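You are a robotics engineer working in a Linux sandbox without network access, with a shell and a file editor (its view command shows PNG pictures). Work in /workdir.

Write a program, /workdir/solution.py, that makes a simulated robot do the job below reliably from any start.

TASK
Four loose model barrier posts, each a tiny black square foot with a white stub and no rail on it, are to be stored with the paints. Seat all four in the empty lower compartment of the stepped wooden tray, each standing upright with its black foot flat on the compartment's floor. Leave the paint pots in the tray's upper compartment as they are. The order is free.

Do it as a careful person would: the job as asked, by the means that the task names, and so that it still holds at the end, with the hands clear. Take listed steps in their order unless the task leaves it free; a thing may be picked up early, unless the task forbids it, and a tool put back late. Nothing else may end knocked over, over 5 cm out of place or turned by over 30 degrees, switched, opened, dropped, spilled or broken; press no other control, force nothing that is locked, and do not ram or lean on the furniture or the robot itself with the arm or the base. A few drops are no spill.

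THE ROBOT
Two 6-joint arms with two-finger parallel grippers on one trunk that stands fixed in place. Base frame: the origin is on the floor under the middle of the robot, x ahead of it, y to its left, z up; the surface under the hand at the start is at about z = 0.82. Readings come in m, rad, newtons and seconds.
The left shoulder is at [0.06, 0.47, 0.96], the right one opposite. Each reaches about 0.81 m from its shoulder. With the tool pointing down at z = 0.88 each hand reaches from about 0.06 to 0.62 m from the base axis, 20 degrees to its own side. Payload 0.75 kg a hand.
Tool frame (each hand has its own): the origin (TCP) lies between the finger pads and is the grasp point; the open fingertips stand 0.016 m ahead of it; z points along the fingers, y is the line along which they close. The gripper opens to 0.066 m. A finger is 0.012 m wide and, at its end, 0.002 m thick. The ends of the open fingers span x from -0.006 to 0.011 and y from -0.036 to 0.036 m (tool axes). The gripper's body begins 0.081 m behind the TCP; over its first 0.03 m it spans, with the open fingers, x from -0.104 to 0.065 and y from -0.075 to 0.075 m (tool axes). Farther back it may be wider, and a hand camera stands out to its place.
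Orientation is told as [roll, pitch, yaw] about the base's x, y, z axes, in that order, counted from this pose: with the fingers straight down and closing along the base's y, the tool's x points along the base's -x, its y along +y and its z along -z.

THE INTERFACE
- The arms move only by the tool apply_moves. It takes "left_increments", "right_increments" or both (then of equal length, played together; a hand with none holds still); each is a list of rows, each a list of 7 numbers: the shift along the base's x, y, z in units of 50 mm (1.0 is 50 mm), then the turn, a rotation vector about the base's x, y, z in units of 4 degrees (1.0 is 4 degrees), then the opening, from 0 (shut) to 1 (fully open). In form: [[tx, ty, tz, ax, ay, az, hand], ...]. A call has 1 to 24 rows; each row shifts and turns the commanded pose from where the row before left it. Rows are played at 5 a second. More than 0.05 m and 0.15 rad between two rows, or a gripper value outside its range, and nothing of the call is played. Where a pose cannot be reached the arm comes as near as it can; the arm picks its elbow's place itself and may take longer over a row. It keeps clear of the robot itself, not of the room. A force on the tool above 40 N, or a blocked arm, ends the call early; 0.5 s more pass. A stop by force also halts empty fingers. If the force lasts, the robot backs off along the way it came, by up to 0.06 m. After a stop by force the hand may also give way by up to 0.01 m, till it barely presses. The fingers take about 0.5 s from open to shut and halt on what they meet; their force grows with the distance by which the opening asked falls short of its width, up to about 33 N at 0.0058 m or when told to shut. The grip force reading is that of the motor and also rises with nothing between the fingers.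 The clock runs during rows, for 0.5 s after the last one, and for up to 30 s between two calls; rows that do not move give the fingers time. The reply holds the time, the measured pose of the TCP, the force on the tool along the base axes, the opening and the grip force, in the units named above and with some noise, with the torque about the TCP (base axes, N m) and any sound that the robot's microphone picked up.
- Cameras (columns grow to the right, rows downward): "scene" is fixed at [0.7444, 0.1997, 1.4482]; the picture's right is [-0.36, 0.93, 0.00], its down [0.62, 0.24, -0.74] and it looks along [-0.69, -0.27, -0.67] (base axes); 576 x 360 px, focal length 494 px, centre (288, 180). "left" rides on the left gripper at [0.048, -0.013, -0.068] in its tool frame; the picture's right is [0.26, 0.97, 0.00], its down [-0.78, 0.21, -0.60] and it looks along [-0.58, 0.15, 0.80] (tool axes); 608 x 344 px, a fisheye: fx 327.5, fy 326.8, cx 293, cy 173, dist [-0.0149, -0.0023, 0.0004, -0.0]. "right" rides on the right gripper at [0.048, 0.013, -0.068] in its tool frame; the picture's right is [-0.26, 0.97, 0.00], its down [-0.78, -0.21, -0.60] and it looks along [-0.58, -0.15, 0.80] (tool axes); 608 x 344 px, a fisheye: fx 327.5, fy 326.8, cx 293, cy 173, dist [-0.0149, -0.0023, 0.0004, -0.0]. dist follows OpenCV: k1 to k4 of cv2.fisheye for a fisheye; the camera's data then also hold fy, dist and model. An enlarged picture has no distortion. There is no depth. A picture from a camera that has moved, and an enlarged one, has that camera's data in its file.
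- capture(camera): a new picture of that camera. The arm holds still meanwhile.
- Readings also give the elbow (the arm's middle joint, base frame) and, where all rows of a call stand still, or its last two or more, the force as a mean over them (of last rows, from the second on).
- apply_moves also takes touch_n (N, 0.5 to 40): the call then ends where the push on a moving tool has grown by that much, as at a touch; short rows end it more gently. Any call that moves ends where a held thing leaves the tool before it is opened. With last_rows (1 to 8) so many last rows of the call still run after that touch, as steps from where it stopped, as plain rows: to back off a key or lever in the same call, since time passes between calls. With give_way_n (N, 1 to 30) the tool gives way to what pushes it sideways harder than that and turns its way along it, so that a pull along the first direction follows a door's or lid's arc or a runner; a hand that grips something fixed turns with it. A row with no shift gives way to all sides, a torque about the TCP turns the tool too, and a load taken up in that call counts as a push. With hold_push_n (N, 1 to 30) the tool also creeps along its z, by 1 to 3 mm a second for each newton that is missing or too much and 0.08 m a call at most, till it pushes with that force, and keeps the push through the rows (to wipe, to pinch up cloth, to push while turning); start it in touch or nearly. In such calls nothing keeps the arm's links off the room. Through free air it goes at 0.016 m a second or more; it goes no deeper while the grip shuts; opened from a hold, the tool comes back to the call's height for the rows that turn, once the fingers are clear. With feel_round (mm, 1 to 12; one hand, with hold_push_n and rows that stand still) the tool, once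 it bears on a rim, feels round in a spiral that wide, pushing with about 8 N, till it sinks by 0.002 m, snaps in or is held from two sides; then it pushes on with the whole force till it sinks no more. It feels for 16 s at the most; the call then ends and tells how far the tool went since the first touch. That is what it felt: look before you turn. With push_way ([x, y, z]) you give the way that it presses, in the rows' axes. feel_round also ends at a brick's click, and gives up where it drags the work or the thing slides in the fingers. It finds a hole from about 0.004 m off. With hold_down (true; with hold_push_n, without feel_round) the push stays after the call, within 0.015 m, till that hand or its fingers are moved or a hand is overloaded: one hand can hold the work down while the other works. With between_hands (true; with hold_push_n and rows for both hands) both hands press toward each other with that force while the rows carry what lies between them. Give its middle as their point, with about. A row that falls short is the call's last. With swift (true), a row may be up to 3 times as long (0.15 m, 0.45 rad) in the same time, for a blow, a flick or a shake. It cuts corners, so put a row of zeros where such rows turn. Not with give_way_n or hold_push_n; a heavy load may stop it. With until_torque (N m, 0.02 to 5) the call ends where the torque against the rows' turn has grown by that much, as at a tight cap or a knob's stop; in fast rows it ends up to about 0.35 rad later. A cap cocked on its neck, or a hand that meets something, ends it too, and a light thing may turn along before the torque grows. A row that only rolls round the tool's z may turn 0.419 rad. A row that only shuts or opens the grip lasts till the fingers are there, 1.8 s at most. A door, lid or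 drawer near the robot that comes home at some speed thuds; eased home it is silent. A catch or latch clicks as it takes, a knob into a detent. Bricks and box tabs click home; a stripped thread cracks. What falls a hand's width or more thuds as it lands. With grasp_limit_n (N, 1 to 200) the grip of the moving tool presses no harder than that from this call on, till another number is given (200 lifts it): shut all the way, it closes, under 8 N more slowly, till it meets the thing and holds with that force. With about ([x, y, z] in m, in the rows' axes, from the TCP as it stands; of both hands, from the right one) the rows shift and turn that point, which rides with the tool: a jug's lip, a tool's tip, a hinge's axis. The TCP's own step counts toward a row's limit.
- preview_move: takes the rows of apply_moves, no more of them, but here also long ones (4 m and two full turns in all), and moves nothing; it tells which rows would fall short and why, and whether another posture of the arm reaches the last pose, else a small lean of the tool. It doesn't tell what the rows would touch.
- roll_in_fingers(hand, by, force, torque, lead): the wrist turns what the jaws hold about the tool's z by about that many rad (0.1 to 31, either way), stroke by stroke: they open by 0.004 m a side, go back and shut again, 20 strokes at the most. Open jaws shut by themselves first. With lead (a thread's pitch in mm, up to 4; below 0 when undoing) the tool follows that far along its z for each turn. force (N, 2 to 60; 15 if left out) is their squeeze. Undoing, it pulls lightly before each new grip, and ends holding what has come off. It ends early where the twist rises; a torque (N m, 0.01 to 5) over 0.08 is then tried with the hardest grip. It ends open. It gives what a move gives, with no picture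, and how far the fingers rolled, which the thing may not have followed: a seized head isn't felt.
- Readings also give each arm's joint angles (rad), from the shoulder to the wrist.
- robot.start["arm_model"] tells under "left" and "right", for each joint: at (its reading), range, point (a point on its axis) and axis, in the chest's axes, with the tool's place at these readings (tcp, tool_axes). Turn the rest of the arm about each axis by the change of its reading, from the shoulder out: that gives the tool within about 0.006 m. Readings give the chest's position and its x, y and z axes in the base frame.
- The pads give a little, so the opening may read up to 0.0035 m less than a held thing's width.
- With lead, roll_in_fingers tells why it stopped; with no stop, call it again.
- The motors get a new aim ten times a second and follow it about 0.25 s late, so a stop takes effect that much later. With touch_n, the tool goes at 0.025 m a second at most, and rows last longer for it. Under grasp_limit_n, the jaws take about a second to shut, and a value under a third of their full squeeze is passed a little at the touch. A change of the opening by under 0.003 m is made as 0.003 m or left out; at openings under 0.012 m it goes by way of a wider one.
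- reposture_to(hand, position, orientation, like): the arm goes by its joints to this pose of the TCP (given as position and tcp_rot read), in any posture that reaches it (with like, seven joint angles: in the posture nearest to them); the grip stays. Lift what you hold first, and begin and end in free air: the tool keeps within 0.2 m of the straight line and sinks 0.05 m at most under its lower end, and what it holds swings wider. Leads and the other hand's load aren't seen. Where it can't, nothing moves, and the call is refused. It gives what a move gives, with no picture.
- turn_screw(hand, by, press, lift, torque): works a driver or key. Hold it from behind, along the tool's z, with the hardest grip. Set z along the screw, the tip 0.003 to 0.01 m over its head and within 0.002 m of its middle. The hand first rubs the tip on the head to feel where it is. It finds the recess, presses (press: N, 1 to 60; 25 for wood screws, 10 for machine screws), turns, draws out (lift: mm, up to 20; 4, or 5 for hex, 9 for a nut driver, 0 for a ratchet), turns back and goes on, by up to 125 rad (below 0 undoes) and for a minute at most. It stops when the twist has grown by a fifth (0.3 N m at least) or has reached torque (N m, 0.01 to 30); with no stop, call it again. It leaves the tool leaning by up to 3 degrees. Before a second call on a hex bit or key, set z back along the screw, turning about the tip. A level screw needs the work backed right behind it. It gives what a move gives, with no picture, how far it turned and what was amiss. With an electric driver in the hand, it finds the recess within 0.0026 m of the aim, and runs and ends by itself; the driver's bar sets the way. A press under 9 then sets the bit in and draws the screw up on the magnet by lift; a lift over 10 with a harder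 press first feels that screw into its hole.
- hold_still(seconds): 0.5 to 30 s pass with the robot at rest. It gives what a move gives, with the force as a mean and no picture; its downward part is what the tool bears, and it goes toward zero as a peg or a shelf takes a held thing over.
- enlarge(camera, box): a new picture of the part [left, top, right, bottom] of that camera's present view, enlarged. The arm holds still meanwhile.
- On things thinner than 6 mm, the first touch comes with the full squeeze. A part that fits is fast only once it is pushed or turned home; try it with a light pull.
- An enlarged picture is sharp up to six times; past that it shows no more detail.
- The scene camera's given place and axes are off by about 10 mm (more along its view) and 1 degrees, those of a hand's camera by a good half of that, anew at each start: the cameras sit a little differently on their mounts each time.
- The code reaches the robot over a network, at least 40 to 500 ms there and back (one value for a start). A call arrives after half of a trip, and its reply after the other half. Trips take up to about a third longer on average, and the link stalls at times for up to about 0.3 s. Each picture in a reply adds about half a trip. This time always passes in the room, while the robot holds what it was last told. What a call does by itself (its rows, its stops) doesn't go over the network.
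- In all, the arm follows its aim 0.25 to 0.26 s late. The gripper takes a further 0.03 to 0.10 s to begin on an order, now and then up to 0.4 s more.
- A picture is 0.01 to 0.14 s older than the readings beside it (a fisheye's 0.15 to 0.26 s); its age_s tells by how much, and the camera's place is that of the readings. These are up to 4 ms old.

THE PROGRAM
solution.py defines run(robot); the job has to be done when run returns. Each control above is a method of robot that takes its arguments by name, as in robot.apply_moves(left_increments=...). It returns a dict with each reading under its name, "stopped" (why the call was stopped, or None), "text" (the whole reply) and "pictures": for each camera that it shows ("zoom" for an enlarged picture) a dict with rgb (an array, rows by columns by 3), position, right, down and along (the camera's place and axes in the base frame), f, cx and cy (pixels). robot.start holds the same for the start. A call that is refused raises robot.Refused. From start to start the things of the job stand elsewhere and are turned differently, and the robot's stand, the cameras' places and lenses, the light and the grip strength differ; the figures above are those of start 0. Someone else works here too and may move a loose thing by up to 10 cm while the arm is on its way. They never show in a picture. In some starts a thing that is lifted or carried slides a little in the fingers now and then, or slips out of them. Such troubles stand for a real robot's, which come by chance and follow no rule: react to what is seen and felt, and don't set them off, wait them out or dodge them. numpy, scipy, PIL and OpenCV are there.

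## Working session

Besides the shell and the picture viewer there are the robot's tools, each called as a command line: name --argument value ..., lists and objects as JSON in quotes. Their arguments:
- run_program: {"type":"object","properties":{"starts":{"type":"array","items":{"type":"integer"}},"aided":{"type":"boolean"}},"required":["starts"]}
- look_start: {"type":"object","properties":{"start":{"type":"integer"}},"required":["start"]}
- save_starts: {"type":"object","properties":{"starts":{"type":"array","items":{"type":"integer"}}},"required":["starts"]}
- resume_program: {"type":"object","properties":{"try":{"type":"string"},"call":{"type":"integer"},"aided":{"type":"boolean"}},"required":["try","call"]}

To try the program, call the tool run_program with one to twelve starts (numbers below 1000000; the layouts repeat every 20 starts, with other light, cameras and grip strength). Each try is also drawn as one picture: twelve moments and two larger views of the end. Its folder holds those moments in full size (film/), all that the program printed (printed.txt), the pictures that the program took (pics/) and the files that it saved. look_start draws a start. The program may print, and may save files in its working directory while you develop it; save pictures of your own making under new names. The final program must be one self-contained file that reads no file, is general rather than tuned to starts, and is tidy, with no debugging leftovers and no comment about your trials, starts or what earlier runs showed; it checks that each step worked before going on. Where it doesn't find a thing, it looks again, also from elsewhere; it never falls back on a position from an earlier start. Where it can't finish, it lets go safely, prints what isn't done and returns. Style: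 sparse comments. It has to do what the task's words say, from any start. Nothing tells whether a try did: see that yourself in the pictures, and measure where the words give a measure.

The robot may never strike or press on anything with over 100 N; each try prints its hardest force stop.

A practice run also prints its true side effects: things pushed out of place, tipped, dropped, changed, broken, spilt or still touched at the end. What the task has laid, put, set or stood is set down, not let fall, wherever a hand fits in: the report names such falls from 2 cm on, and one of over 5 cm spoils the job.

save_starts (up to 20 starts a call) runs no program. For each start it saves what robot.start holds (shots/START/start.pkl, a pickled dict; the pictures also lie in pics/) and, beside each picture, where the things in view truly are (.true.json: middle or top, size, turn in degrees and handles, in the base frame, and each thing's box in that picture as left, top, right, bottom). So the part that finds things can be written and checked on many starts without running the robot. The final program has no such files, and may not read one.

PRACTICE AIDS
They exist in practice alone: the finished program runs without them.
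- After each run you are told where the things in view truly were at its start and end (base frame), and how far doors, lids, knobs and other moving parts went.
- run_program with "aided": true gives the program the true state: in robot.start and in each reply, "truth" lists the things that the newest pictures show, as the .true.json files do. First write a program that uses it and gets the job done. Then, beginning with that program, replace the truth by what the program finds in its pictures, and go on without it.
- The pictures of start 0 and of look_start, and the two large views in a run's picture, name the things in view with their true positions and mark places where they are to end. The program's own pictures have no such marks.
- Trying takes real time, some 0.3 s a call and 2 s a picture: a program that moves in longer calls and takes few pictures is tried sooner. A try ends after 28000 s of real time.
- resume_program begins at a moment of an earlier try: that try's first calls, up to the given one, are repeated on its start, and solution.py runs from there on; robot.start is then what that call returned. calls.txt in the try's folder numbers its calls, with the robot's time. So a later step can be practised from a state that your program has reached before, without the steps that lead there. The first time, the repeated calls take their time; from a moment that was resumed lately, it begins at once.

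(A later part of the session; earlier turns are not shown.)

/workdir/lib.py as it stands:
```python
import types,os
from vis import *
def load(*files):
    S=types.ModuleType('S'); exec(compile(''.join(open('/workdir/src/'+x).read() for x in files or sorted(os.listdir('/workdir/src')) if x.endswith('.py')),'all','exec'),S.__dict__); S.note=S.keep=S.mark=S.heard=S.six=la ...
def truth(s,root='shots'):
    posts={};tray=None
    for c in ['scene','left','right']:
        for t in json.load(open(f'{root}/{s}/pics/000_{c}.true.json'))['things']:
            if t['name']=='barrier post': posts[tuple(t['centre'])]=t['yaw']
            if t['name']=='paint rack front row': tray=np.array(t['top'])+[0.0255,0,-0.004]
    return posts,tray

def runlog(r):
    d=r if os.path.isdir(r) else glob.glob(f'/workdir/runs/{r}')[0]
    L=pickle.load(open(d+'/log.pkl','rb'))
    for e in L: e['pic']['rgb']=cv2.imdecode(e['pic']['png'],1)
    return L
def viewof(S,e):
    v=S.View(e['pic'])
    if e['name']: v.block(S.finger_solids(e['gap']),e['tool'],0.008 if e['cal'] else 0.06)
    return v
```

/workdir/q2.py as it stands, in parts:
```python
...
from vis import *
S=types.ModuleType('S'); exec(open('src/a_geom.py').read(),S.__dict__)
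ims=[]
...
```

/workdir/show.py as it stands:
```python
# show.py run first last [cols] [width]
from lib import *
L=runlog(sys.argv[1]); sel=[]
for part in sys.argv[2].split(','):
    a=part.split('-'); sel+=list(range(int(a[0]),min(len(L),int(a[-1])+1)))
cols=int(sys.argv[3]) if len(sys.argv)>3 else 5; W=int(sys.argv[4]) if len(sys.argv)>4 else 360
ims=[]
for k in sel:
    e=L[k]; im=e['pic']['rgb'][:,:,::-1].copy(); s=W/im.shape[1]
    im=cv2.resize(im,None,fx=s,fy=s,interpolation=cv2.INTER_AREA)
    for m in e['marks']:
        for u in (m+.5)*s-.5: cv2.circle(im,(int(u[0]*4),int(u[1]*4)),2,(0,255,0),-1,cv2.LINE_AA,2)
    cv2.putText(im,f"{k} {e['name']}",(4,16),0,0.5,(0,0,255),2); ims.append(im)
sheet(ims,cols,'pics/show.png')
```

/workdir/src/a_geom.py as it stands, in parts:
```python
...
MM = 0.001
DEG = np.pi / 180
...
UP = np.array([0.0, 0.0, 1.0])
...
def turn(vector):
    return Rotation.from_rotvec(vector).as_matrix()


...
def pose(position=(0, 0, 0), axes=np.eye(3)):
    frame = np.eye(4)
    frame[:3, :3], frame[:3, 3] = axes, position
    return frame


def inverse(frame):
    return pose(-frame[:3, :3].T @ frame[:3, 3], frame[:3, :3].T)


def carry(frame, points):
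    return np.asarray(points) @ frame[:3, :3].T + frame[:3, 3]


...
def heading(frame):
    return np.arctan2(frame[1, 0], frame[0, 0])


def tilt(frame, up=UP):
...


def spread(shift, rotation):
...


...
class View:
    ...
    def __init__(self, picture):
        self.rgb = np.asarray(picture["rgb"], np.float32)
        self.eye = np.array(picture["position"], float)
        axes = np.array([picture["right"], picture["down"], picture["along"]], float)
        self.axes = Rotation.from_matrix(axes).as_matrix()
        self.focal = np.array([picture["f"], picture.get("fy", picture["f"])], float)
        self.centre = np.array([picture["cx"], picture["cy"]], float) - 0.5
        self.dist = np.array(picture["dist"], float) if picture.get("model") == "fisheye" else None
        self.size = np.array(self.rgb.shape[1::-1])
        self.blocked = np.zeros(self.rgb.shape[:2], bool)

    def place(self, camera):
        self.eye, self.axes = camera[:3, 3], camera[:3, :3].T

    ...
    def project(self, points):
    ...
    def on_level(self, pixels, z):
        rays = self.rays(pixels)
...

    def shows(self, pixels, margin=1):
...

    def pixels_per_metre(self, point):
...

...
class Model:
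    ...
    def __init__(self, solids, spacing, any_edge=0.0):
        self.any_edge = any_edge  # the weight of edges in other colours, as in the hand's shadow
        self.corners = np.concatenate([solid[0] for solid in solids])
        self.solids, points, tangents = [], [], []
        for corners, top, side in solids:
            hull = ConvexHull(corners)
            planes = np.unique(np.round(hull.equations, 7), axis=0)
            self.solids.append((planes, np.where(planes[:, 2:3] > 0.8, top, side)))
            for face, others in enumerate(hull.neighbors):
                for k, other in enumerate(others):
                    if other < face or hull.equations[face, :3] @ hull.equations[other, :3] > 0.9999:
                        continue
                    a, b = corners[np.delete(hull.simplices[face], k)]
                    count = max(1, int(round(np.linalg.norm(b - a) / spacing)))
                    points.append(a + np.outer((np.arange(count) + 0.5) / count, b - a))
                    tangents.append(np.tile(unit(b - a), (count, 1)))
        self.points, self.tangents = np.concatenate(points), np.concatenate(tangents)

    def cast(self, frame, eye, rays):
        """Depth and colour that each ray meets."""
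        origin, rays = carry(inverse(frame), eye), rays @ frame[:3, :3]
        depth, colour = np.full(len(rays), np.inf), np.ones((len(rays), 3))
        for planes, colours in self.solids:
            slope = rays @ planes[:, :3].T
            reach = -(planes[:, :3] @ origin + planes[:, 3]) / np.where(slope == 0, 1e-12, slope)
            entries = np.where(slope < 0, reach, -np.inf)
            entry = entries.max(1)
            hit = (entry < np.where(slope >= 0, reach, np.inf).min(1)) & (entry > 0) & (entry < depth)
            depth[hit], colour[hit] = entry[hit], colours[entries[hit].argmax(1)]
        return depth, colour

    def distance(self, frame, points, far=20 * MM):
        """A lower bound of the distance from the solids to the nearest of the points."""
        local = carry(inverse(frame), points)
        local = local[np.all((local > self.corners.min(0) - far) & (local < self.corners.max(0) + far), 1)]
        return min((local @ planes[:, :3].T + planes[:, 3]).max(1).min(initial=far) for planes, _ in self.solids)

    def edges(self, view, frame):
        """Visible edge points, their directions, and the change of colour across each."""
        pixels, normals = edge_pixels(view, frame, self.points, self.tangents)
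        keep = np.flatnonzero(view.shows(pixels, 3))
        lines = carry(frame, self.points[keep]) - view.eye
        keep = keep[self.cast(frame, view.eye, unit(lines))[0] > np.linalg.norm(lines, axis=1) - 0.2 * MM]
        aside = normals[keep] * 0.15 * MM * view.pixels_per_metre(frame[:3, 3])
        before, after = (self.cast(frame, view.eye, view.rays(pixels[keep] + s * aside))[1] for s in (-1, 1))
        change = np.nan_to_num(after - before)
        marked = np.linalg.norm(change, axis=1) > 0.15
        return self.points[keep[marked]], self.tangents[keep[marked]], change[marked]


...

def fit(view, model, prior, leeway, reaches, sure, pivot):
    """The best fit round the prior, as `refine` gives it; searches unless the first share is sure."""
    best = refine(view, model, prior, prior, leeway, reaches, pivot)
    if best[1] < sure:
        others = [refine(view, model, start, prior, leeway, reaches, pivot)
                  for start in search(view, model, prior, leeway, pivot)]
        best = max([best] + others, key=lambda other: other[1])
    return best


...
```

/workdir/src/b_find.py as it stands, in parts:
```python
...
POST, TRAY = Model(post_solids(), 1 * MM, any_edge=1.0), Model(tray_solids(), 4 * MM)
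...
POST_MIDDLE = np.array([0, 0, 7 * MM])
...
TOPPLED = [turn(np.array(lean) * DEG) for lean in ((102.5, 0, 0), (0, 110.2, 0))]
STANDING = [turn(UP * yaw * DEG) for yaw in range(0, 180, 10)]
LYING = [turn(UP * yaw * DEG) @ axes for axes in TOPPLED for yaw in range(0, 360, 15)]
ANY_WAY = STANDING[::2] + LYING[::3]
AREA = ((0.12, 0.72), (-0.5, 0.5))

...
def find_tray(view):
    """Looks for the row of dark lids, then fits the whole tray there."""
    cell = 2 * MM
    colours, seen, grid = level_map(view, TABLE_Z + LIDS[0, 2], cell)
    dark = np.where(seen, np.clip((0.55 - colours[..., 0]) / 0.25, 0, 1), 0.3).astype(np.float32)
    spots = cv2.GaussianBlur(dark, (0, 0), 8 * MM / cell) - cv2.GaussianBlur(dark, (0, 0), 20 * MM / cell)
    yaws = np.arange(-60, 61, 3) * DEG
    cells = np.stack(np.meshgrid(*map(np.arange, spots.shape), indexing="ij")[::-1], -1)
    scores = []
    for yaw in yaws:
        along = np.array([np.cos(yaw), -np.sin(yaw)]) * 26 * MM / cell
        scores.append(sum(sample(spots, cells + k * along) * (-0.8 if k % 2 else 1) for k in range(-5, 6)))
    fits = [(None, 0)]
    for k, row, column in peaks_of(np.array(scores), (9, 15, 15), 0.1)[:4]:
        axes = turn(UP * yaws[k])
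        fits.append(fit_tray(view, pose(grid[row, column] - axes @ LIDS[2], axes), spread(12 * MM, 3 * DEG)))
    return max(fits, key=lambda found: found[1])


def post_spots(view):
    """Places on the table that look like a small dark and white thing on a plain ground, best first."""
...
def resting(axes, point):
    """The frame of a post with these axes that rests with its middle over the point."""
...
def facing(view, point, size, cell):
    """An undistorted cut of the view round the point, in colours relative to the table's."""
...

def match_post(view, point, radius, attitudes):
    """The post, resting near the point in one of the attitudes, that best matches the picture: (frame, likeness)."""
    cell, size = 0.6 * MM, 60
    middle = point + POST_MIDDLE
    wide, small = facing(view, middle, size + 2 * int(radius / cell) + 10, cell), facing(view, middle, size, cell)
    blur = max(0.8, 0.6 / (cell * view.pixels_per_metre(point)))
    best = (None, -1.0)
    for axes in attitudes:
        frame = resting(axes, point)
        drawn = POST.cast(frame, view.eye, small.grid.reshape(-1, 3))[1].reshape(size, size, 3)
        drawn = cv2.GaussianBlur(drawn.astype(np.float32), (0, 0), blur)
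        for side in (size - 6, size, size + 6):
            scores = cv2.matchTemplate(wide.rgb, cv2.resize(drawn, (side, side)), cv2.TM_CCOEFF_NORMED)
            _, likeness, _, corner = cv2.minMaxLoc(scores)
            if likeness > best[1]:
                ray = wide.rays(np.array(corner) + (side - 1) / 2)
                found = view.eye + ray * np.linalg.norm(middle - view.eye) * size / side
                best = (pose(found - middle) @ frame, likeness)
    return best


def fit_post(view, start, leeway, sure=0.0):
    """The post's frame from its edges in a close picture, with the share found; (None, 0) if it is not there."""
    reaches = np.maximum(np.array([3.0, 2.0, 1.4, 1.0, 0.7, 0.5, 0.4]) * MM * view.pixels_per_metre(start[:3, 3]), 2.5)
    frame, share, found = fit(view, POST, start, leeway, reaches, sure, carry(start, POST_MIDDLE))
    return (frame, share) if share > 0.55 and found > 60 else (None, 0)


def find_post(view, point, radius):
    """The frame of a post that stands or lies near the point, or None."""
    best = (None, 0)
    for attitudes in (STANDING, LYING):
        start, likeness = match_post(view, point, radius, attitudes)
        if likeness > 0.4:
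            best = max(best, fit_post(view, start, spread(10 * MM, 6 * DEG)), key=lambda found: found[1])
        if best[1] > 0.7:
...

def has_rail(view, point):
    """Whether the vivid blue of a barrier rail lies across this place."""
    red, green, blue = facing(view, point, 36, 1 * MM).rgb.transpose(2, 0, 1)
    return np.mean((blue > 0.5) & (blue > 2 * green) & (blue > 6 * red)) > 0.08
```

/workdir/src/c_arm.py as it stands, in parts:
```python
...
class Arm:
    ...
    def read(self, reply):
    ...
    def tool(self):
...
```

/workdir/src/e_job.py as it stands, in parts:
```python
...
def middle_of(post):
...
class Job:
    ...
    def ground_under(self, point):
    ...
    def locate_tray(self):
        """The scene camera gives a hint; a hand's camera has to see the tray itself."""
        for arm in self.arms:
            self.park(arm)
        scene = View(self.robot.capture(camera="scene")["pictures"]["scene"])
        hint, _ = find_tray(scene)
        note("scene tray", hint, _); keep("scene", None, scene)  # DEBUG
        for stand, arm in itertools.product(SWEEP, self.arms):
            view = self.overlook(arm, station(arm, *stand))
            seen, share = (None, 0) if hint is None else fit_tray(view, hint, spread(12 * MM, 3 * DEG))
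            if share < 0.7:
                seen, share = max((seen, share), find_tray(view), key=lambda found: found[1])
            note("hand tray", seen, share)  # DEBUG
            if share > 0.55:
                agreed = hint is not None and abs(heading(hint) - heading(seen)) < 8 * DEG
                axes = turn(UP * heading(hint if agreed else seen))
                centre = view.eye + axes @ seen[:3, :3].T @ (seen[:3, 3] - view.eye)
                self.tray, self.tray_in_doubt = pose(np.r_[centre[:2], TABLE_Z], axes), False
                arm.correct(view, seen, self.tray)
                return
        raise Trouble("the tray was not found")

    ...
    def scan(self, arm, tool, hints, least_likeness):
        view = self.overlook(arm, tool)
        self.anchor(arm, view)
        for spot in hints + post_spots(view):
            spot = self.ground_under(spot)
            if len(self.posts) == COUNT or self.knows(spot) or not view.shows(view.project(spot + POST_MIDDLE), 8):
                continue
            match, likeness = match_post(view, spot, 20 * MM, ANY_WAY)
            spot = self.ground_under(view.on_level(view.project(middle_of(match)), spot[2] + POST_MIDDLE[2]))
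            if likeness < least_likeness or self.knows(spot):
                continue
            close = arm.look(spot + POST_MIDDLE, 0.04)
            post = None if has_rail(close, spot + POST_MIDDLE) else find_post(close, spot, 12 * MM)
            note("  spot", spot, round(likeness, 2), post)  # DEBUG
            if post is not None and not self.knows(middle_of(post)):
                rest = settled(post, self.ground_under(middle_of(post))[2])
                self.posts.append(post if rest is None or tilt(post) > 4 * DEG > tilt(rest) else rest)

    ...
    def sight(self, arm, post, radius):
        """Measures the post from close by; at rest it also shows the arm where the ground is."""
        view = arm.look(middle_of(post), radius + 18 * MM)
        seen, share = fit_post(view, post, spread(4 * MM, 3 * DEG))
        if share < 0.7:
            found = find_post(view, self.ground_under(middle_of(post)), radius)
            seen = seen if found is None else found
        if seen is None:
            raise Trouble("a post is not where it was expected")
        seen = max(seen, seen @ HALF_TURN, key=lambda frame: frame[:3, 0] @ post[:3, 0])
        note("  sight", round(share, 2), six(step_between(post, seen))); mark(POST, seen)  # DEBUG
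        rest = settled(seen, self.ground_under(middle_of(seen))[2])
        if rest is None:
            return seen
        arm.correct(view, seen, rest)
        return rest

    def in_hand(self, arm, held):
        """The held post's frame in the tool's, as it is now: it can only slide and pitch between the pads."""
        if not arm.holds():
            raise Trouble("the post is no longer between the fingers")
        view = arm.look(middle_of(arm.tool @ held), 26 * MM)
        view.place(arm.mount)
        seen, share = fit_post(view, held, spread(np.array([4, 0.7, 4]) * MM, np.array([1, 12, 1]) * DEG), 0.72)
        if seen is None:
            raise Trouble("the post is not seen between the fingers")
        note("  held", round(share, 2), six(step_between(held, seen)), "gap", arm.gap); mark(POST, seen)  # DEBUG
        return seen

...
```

View /workdir/pics/a.png

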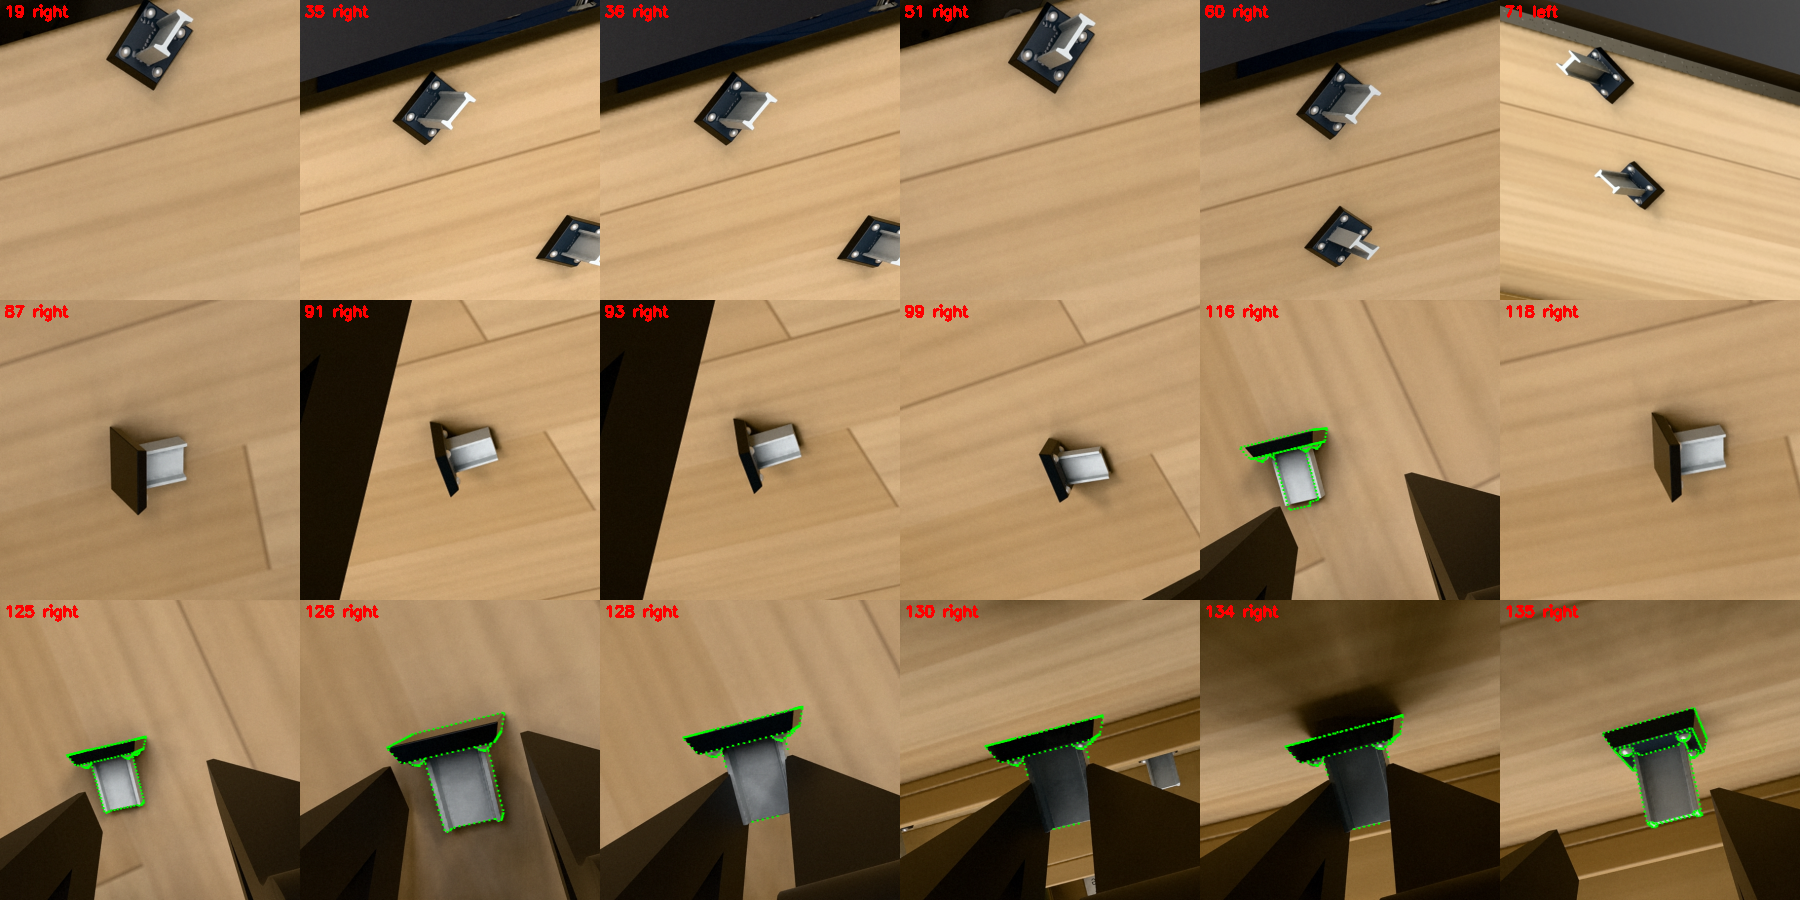

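View /workdir/pics/show.png

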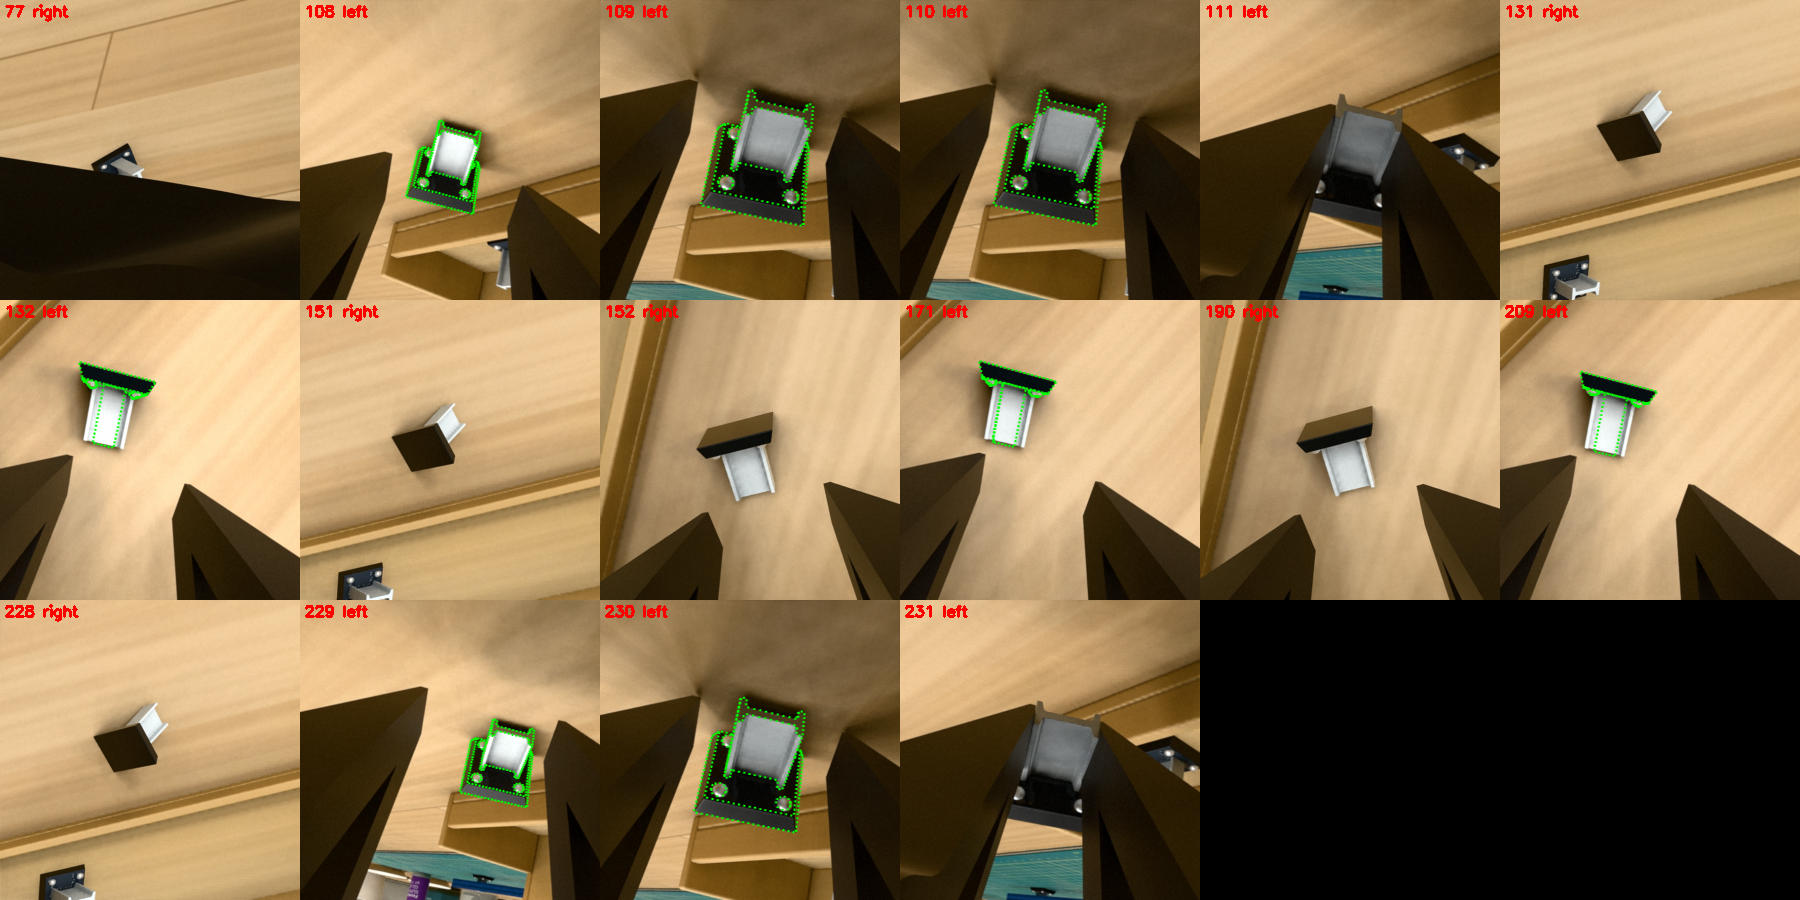

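```bash
cd /workdir && cp -r src src_bak1 && python3 - <<'E'
p='src/a_geom.py'; s=open(p).read()
s=s.replace('''        self.blocked = np.zeros(self.rgb.shape[:2], bool)

''','''        self.blocked = np.zeros(self.rgb.shape[:2], bool)
        self.up = UP

''')
s=s.replace("self.solids.append((planes, np.where(planes[:, 2:3] > 0.8, top, side)))","self.solids.append((planes, top, side))")
s=s.replace('''    def cast(self, frame, eye, rays):
        """Depth and colour that each ray meets."""
        origin, rays = carry(inverse(frame), eye), rays @ frame[:3, :3]
''','''    def cast(self, frame, view, rays):
        """Depth and colour that each ray of the view meets."""
        origin, rays, up = carry(inverse(frame), view.eye), rays @ frame[:3, :3], view.up @ frame[:3, :3]
''')
s=s.replace('''        for planes, colours in self.solids:
''','''        for planes, top, side in self.solids:
            colours = np.where((planes[:, :3] @ up > 0.8)[:, None], top, side)
''')
s=s.replace("for planes, _ in self.solids)","for planes, *_ in self.solids)")
s=s.replace("self.cast(frame, view.eye,","self.cast(frame, view,")
open(p,'w').write(s)
p='src/b_find.py'; s=open(p).read()
s=s.replace("POST.cast(frame, view.eye,","POST.cast(frame, view,")
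open(p,'w').write(s)
p='src/e_job.py'; s=open(p).read()
s=s.replace('''        view.place(arm.mount)
''','''        view.place(arm.mount)
        view.up = UP @ arm.tool[:3, :3]
''')
open(p,'w').write(s)
E
cat > q14.py <<'E'
from lib import *
S=load(); MM=1e-3; DEG=np.pi/180
def f(x): return None if x is None else f"<{x[0,3]*1e3:.0f} {x[1,3]*1e3:.0f} {x[2,3]*1e3:.0f} h{np.degrees(S.heading(x)):.0f} t{np.degrees(S.tilt(x)):.1f}>"
for r,ks in (('013_start12',(35,60,87,91,99,116,118,125)),('013_start7',(131,132,152,229))):
    L=runlog('runs/'+r)
    for k in ks:
        v=viewof(S,L[k]); p=np.r_[L[k]['point'][:2],0.82]
        for name,att in (('st',S.STANDING),('ly1',S.LYING[:24]),('ly2',S.LYING[24:])):
            m,l=S.match_post(v,p,0.02,att)
            fr,sh,fo=S.fit(v,S.POST,m,S.spread(10*MM,6*DEG),np.maximum(np.array([3.0, 2.0, 1.4, 1.0, 0.7, 0.5, 0.4]) * MM * v.pixels_per_metre(p), 2.5),0,S.carry(m,S.POST_MIDDLE))
            print(r,k,name,round(l,2),f(m),'->',f(fr),round(sh,2),fo, 'px/mm',round(v.pixels_per_metre(p)*MM,1))
E
timeout 500 python3 q14.py
```

```text
013_start12 35 st 0.66 <210 -49 787 h50 t0.0> -> <208 -54 793 h48 t3.5> 0.41 105 px/mm 3.4
013_start12 35 ly1 0.68 <207 -57 796 h135 t102.5> -> <207 -58 796 h136 t103.5> 0.29 43 px/mm 3.4
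013_start12 35 ly2 0.7 <207 -56 796 h-135 t110.2> -> <207 -57 795 h-128 t109.0> 0.29 40 px/mm 3.4
013_start12 60 st 0.65 <207 -62 788 h50 t0.0> -> <205 -66 793 h48 t2.9> 0.48 120 px/mm 3.6
013_start12 60 ly1 0.67 <204 -70 796 h135 t102.5> -> <204 -70 795 h136 t104.0> 0.3 46 px/mm 3.6
013_start12 60 ly2 0.7 <204 -69 796 h-135 t110.2> -> <205 -68 794 h-128 t110.6> 0.28 37 px/mm 3.6
013_start12 87 st 0.5 <246 -236 847 h70 t0.0> -> <246 -237 849 h68 t0.2> 0.08 30 px/mm 6.7
013_start12 87 ly1 0.84 <242 -243 855 h165 t102.5> -> <242 -244 857 h169 t104.7> 0.27 52 px/mm 6.7
013_start12 87 ly2 0.91 <252 -243 830 h-105 t110.2> -> <254 -244 828 h-106 t110.1> 0.79 138 px/mm 6.7
013_start12 91 st 0.49 <300 -286 801 h110 t0.0> -> <301 -287 802 h110 t0.1> 0.09 17 px/mm 5.3
013_start12 91 ly1 0.71 <248 -243 854 h165 t102.5> -> <250 -245 854 h165 t110.6> 0.42 109 px/mm 5.3
013_start12 91 ly2 0.8 <249 -244 855 h-105 t110.2> -> <253 -248 850 h-112 t111.1> 0.56 165 px/mm 5.3
013_start12 99 st 0.58 <280 -291 797 h100 t0.0> -> <280 -292 796 h99 t1.4> 0.11 29 px/mm 4.3
013_start12 99 ly1 0.74 <264 -239 854 h165 t102.5> -> <265 -242 852 h164 t103.6> 0.23 66 px/mm 4.3
013_start12 99 ly2 0.8 <270 -261 829 h-105 t110.2> -> <270 -261 830 h-104 t110.4> 0.77 178 px/mm 4.3
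013_start12 116 st 0.53 <259 -253 828 h80 t0.0> -> <260 -253 826 h78 t0.6> 0.06 16 px/mm 6.7
013_start12 116 ly1 0.77 <257 -244 845 h165 t102.5> -> <256 -246 842 h166 t106.6> 0.3 64 px/mm 6.7
013_start12 116 ly2 0.77 <258 -250 834 h-105 t110.2> -> <260 -253 826 h-107 t110.5> 0.84 179 px/mm 6.7
013_start12 118 st 0.53 <291 -272 795 h100 t0.0> -> <291 -272 795 h101 t0.8> 0.06 17 px/mm 6.7
013_start12 118 ly1 0.74 <247 -255 853 h165 t102.5> -> <249 -257 851 h168 t106.9> 0.52 91 px/mm 6.7
013_start12 118 ly2 0.85 <247 -256 853 h-105 t110.2> -> <253 -258 845 h-110 t107.5> 0.62 122 px/mm 6.7
013_start12 125 st 0.53 <264 -264 826 h80 t0.0> -> <263 -264 825 h81 t0.2> 0.04 12 px/mm 6.7
013_start12 125 ly1 0.78 <265 -265 817 h165 t102.5> -> <263 -265 818 h168 t108.1> 0.46 105 px/mm 6.7
013_start12 125 ly2 0.8 <265 -266 817 h-105 t110.2> -> <264 -264 823 h-108 t109.6> 0.89 214 px/mm 6.7
013_start7 131 st 0.62 <412 -75 850 h120 t0.0> -> <413 -74 848 h121 t0.8> 0.19 39 px/mm 3.5
013_start7 131 ly1 0.9 <412 -83 857 h-150 t102.5> -> <412 -83 859 h-150 t104.0> 0.46 58 px/mm 3.5
013_start7 131 ly2 0.94 <418 -67 830 h-60 t110.2> -> <418 -67 830 h-60 t110.7> 0.9 141 px/mm 3.5
013_start7 132 st 0.53 <428 -63 823 h120 t0.0> -> <428 -63 822 h121 t0.4> 0.08 19 px/mm 6.5
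013_start7 132 ly1 0.77 <426 -59 828 h-150 t102.5> -> <427 -61 827 h-148 t107.7> 0.58 86 px/mm 6.5
013_start7 132 ly2 0.77 <427 -61 828 h-60 t110.2> -> <426 -61 830 h-58 t110.6> 0.9 141 px/mm 6.5
013_start7 152 st 0.45 <426 -73 808 h120 t0.0> -> <426 -76 804 h120 t2.1> 0.13 35 px/mm 6.6
013_start7 152 ly1 0.78 <420 -69 841 h-150 t102.5> -> <421 -70 837 h-147 t110.3> 0.57 85 px/mm 6.6
013_start7 152 ly2 0.85 <422 -69 830 h-60 t110.2> -> <421 -70 834 h-63 t111.5> 0.89 154 px/mm 6.6
013_start7 229 st 0.42 <425 -58 831 h120 t0.0> -> <426 -59 830 h123 t2.6> 0.31 69 px/mm 7.1
013_start7 229 ly1 0.54 <397 -78 820 h60 t102.5> -> <396 -79 822 h60 t102.3> 0.0 0 px/mm 7.1
013_start7 229 ly2 0.72 <426 -60 828 h-60 t110.2> -> <428 -61 827 h-53 t107.9> 0.79 178 px/mm 7.1
```

```bash
cd /workdir && python3 - <<'E'
p='src/b_find.py'; s=open(p).read()
a=s.index('def match_post'); b=s.index('def has_rail')
s=s[:a]+'''def match_post(view, point, radius, attitudes):
    """The post, resting near the point in one of the attitudes, that best matches the picture: (frame, likeness)."""
    cell, size = 0.6 * MM, 60
    middle = point + POST_MIDDLE
    wide, small = facing(view, middle, size + 2 * int(radius / cell) + 10, cell), facing(view, middle, size, cell)
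    blur = max(0.8, 0.6 / (cell * view.pixels_per_metre(point)))
    matches = []
    for axes in attitudes:
        frame = resting(axes, point)
        drawn = POST.cast(frame, view, small.grid.reshape(-1, 3))[1].reshape(size, size, 3)
        drawn = cv2.GaussianBlur(drawn.astype(np.float32), (0, 0), blur)
        _, likeness, _, corner = cv2.minMaxLoc(cv2.matchTemplate(wide.rgb, drawn, cv2.TM_CCOEFF_NORMED))
        matches.append((pose(wide.on_level(np.array(corner) + (size - 1) / 2, middle[2]) - middle) @ frame, likeness))
    return best_of(matches)


def fit_post(view, start, leeway, sure=0.0):
    """The post's frame from its edges in a close picture, with the share found; (None, 0) if it is not there."""
    reaches = np.maximum(np.array([3.0, 2.0, 1.4, 1.0, 0.7, 0.5, 0.4]) * MM * view.pixels_per_metre(start[:3, 3]), 2.5)
    frame, share, found = fit(view, POST, start, leeway, reaches, sure, carry(start, POST_MIDDLE))
    return (frame, share) if share > 0.55 and found > 40 else (None, 0)


def find_post(view, point, radius):
    """A post that stands or lies near the point, as `fit_post` gives it."""
    best = (None, 0)
    for sure, attitudes in itertools.product((0, 0.7), ATTITUDES):
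        if best[1] < 0.7:
            start, likeness = match_post(view, point, radius, attitudes)
            if likeness > 0.4:
                best = best_of([best, fit_post(view, start, spread(6 * MM, 4 * DEG), sure)])
    return best


'''+s[b:]
s=s.replace('''STANDING = [turn(UP * yaw * DEG) for yaw in range(0, 180, 10)]
LYING = [turn(UP * yaw * DEG) @ axes for axes in TOPPLED for yaw in range(0, 360, 15)]
ANY_WAY = STANDING[::2] + LYING[::3]
''','''ATTITUDES = [[turn(UP * yaw * DEG) @ axes for yaw in range(0, span, 10)]
             for axes, span in zip([np.eye(3)] + TOPPLED, (180, 360, 360))]
ANY_WAY = ATTITUDES[0][::2] + ATTITUDES[1][::3] + ATTITUDES[2][::3]
''')
s=s.replace("    return max(fits, key=lambda found: found[1])","    return best_of(fits)")
open(p,'w').write(s)
p='src/a_geom.py'; s=open(p).read()
s=s.replace('''def fit(view, model''','''def best_of(finds):
    return max(finds, key=lambda find: find[1])


def fit(view, model''')
s=s.replace("best = max([best] + others, key=lambda other: other[1])","best = best_of([best] + others)")
open(p,'w').write(s)
p='src/e_job.py'; s=open(p).read()
s=s.replace("max((seen, share), find_tray(view), key=lambda found: found[1])","best_of([(seen, share), find_tray(view)])")
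s=s.replace('''            spot = self.ground_under(view.on_level(view.project(middle_of(match)), spot[2] + POST_MIDDLE[2]))
''','''            spot = self.ground_under(middle_of(match))
''')
s=s.replace("else find_post(close, spot, 12 * MM)","else find_post(close, spot, 12 * MM)[0]")
s=s.replace('''            found = find_post(view, self.ground_under(middle_of(post)), radius)
            seen = seen if found is None else found
''','''            seen, share = best_of([(seen, share), find_post(view, self.ground_under(middle_of(post)), radius)])
''')
open(p,'w').write(s)
E
cat > q15.py <<'E'
from lib import *
import time
S=load(); MM=1e-3; DEG=np.pi/180
def f(x): return None if x is None else f"<{x[0,3]*1e3:.0f} {x[1,3]*1e3:.0f} {x[2,3]*1e3:.0f} h{np.degrees(S.heading(x)):.0f} t{np.degrees(S.tilt(x)):.0f}>"
for r in sys.argv[1:]:
    L=runlog('runs/'+r); out=[]
    for k,e in enumerate(L):
        if e['tag']!='zoom' or e['gap']<0.02: continue
        v=viewof(S,e); p=np.r_[e['point'][:2],0.824 if e['point'][2]>0.8305 else 0.82]
        t=time.time(); fr,sh=S.find_post(v,p,0.02); t=time.time()-t
        if sh<0.72 or S.tilt(fr)>5*DEG or t>1: print(r,k,(p*1e3).round(),f(fr),round(sh,2),'t',round(t,1),flush=True)
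        else: out.append(sh)
    print(r,'good',len(out),np.round(np.percentile(out,[0,50,100]),2) if out else '')
E
(timeout 550 python3 q15.py 013_start12 012_start4 011_start2 > o1.txt &  timeout 550 python3 q15.py 013_start7 011_start9 > o2.txt; wait); cat o1.txt o2.txt
```

```text
013_start12 30 [308. -64. 820.] None 0 t 9.3
013_start12 64 [747. 216. 820.] None 0 t 7.5
013_start12 87 [ 252. -237.  820.] <254 -244 828 h-106 t110> 0.8 t 1.2
013_start12 91 [ 270. -255.  820.] <267 -260 833 h-104 t111> 0.78 t 1.1
013_start12 93 [ 270. -255.  820.] <267 -260 834 h-104 t111> 0.79 t 1.4
013_start12 95 [749. 216. 820.] None 0 t 7.7
013_start12 99 [ 270. -255.  820.] <270 -261 830 h-104 t111> 0.72 t 1.4
013_start12 100 [ 271. -254.  820.] <270 -261 830 h-104 t111> 0.75 t 1.3
013_start12 116 [ 244. -237.  820.] <260 -253 826 h-107 t111> 0.85 t 1.4
013_start12 118 [ 264. -265.  820.] <262 -261 831 h-100 t109> 0.88 t 1.4
013_start12 119 [ 597. -496.  820.] None 0 t 7.9
013_start12 125 [ 252. -251.  820.] <264 -264 824 h-108 t110> 0.84 t 1.2
013_start12 126 [ 265. -257.  820.] None 0 t 9.3
013_start12 127 [ 266. -257.  820.] <264 -263 829 h-107 t109> 0.83 t 1.4
013_start12 good 46 [0.72 0.83 0.91]
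012_start4 6 [698.  -2. 820.] None 0 t 7.1
012_start4 7 [ 616. -332.  820.] None 0 t 8.4
012_start4 8 [698. -49. 820.] None 0 t 8.7
012_start4 9 [ 630. -245.  820.] None 0 t 9.3
012_start4 11 [ 571. -434.  820.] None 0 t 9.3
012_start4 13 [ 633. -246.  820.] None 0 t 8.1
012_start4 14 [ 633. -247.  820.] None 0 t 9.3
012_start4 15 [ 617. -312.  820.] None 0 t 8.8
012_start4 17 [ 588. -434.  820.] None 0 t 7.5
012_start4 18 [ 570. -434.  820.] None 0 t 8.4
012_start4 19 [ 636. -245.  820.] None 0 t 8.2
012_start4 20 [ 610. -352.  820.] None 0 t 8.8
012_start4 21 [ 627. -243.  820.] None 0 t 9.2
012_start4 22 [ 619. -248.  820.] <625 -273 820 h73 t1> 0.61 t 8.5
012_start4 25 [ 587. -434.  820.] None 0 t 9.2
012_start4 26 [ 587. -439.  820.] None 0 t 9.3
012_start4 27 [ 636. -247.  820.] None 0 t 9.1
012_start4 28 [ 636. -246.  820.] None 0 t 7.8
012_start4 29 [ 618. -320.  820.] None 0 t 7.7
012_start4 30 [ 609. -352.  820.] None 0 t 7.9
012_start4 33 [ 741. -262.  820.] None 0 t 8.2
012_start4 good 0 
011_start2 6 [ 719. -176.  820.] None 0 t 7.9
011_start2 40 [367. -96. 824.] <369 -94 824 h0 t0> 0.7 t 0.4
011_start2 51 [367. -56. 824.] <369 -53 824 h0 t0> 0.69 t 8.8
011_start2 58 [ 719. -174.  820.] None 0 t 6.7
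011_start2 61 [420. -89. 820.] None 0 t 7.1
011_start2 good 14 [0.75 0.81 0.88]
013_start7 24 [437. 240. 820.] <436 242 821 h29 t1> 0.71 t 3.9
013_start7 28 [368.  -3. 820.] None 0 t 7.2
013_start7 31 [ 465. -215.  820.] None 0 t 7.4
013_start7 70 [416. -63. 820.] <421 -67 829 h-60 t110> 0.96 t 1.1
013_start7 97 [474. -88. 824.] <473 -87 824 h-0 t1> 0.71 t 3.9
013_start7 108 [417. -62. 820.] <420 -70 829 h-60 t110> 0.76 t 1.4
013_start7 109 [417. -64. 820.] <421 -69 829 h-59 t110> 0.75 t 1.1
013_start7 110 [418. -63. 820.] <422 -69 829 h-59 t110> 0.8 t 1.2
013_start7 113 [474. -86. 824.] <474 -86 825 h-0 t1> 0.68 t 8.3
013_start7 118 [406. 446. 820.] None 0 t 7.1
013_start7 119 [406. 446. 820.] None 0 t 7.3
013_start7 131 [414. -62. 820.] <418 -67 830 h-60 t111> 0.9 t 1.2
013_start7 132 [414. -61. 820.] <426 -61 830 h-59 t111> 0.9 t 1.3
013_start7 138 [ 458. -140.  820.] None 0 t 7.4
013_start7 151 [414. -61. 820.] <418 -67 830 h-60 t111> 0.88 t 1.1
013_start7 152 [414. -61. 820.] <421 -70 834 h-63 t112> 0.91 t 1.2
013_start7 170 [414. -62. 820.] <418 -67 830 h-60 t111> 0.88 t 1.5
013_start7 171 [414. -61. 820.] <426 -60 828 h-55 t109> 0.96 t 1.6
013_start7 189 [414. -62. 820.] <417 -65 831 h-60 t110> 0.89 t 1.3
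013_start7 190 [413. -60. 820.] <420 -68 834 h-63 t111> 0.93 t 1.4
013_start7 208 [414. -62. 820.] <418 -67 830 h-60 t111> 0.87 t 1.1
013_start7 209 [414. -61. 820.] <426 -60 828 h-54 t109> 0.96 t 1.1
013_start7 216 [405. 448. 820.] None 0 t 7.3
013_start7 228 [414. -62. 820.] <417 -67 830 h-60 t111> 0.88 t 1.4
013_start7 229 [414. -62. 820.] <428 -61 827 h-53 t108> 0.79 t 1.5
013_start7 230 [424. -56. 820.] <428 -62 830 h-58 t110> 0.82 t 1.4
013_start7 good 55 [0.72 0.81 0.9 ]
011_start9 21 [ 320. -205.  820.] <322 -203 826 h146 t2> 0.7 t 0.4
011_start9 22 [ 322. -204.  820.] <322 -203 820 h147 t0> 0.71 t 0.4
011_start9 23 [ 322. -204.  820.] <322 -204 820 h147 t0> 0.69 t 10.2
011_start9 43 [317.  26. 820.] <321 21 818 h121 t1> 0.72 t 0.2
011_start9 52 [468.  35. 824.] <468 33 824 h-1 t0> 0.72 t 0.3
011_start9 good 18 [0.73 0.82 0.9 ]
```

```bash
cd /workdir && cat > q16.py <<'E'
from lib import *
S=load(); MM=1e-3; DEG=np.pi/180
for r,p,rng in (('013_start7',(0.414,-0.062),range(112,132)),('013_start12',(0.264,-0.262),range(86,105))):
    L=runlog('runs/'+r); p=np.r_[p,0.82]
    for k in rng:
        e=L[k]
        if e['tag']!='full': continue
        v=viewof(S,e); px=v.project(p+S.POST_MIDDLE)
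        if not v.shows(px,0): continue
        sp=S.post_spots(v); d=[np.linalg.norm((s-p)[:2]) for s in sp]
        m=S.match_post(v,p,0.02,S.ANY_WAY)
        print(r,k,e['name'],px.round(),'spots',len(sp),'nearest',round(min(d,default=9)*1e3),'like',round(m[1],2),(m[0][:3,3]*1e3).round())
E
python3 q16.py; python3 show.py runs/013_start7 112,115,117,119-130 4 450
```

```text
013_start7 112 right [326. 160.] spots 13 nearest 3 like 0.86 [417. -67. 829.]
013_start7 114 left [98. 67.] spots 11 nearest 11 like 0.79 [410. -78. 829.]
013_start7 120 left [135. 228.] spots 16 nearest 8 like 0.82 [421. -75. 829.]
013_start7 121 left [77. 84.] spots 6 nearest 1 like 0.81 [415. -69. 829.]
013_start7 122 right [322. 179.] spots 16 nearest 1 like 0.84 [419. -68. 829.]
013_start7 123 right [337. 250.] spots 13 nearest 3 like 0.86 [419. -65. 829.]
013_start7 126 left [13. 17.] spots 8 nearest 15 like 0.72 [419. -75. 829.]
013_start7 130 right [483.  25.] spots 13 nearest 6 like 0.95 [417. -61. 829.]
013_start12 86 right [302. 116.] spots 13 nearest 27 like 0.87 [ 254. -244.  829.]
013_start12 90 right [182. 221.] spots 29 nearest 25 like 0.85 [ 257. -247.  829.]
013_start12 94 left [8. 6.] spots 16 nearest 10 like 0.82 [ 271. -261.  829.]
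013_start12 96 left [11. 68.] spots 12 nearest 14 like 0.83 [ 269. -257.  829.]
013_start12 98 right [107.  98.] spots 14 nearest 19 like 0.82 [ 277. -255.  829.]
013_start12 102 right [163.   9.] spots 15 nearest 15 like 0.75 [ 273. -258.  829.]
```

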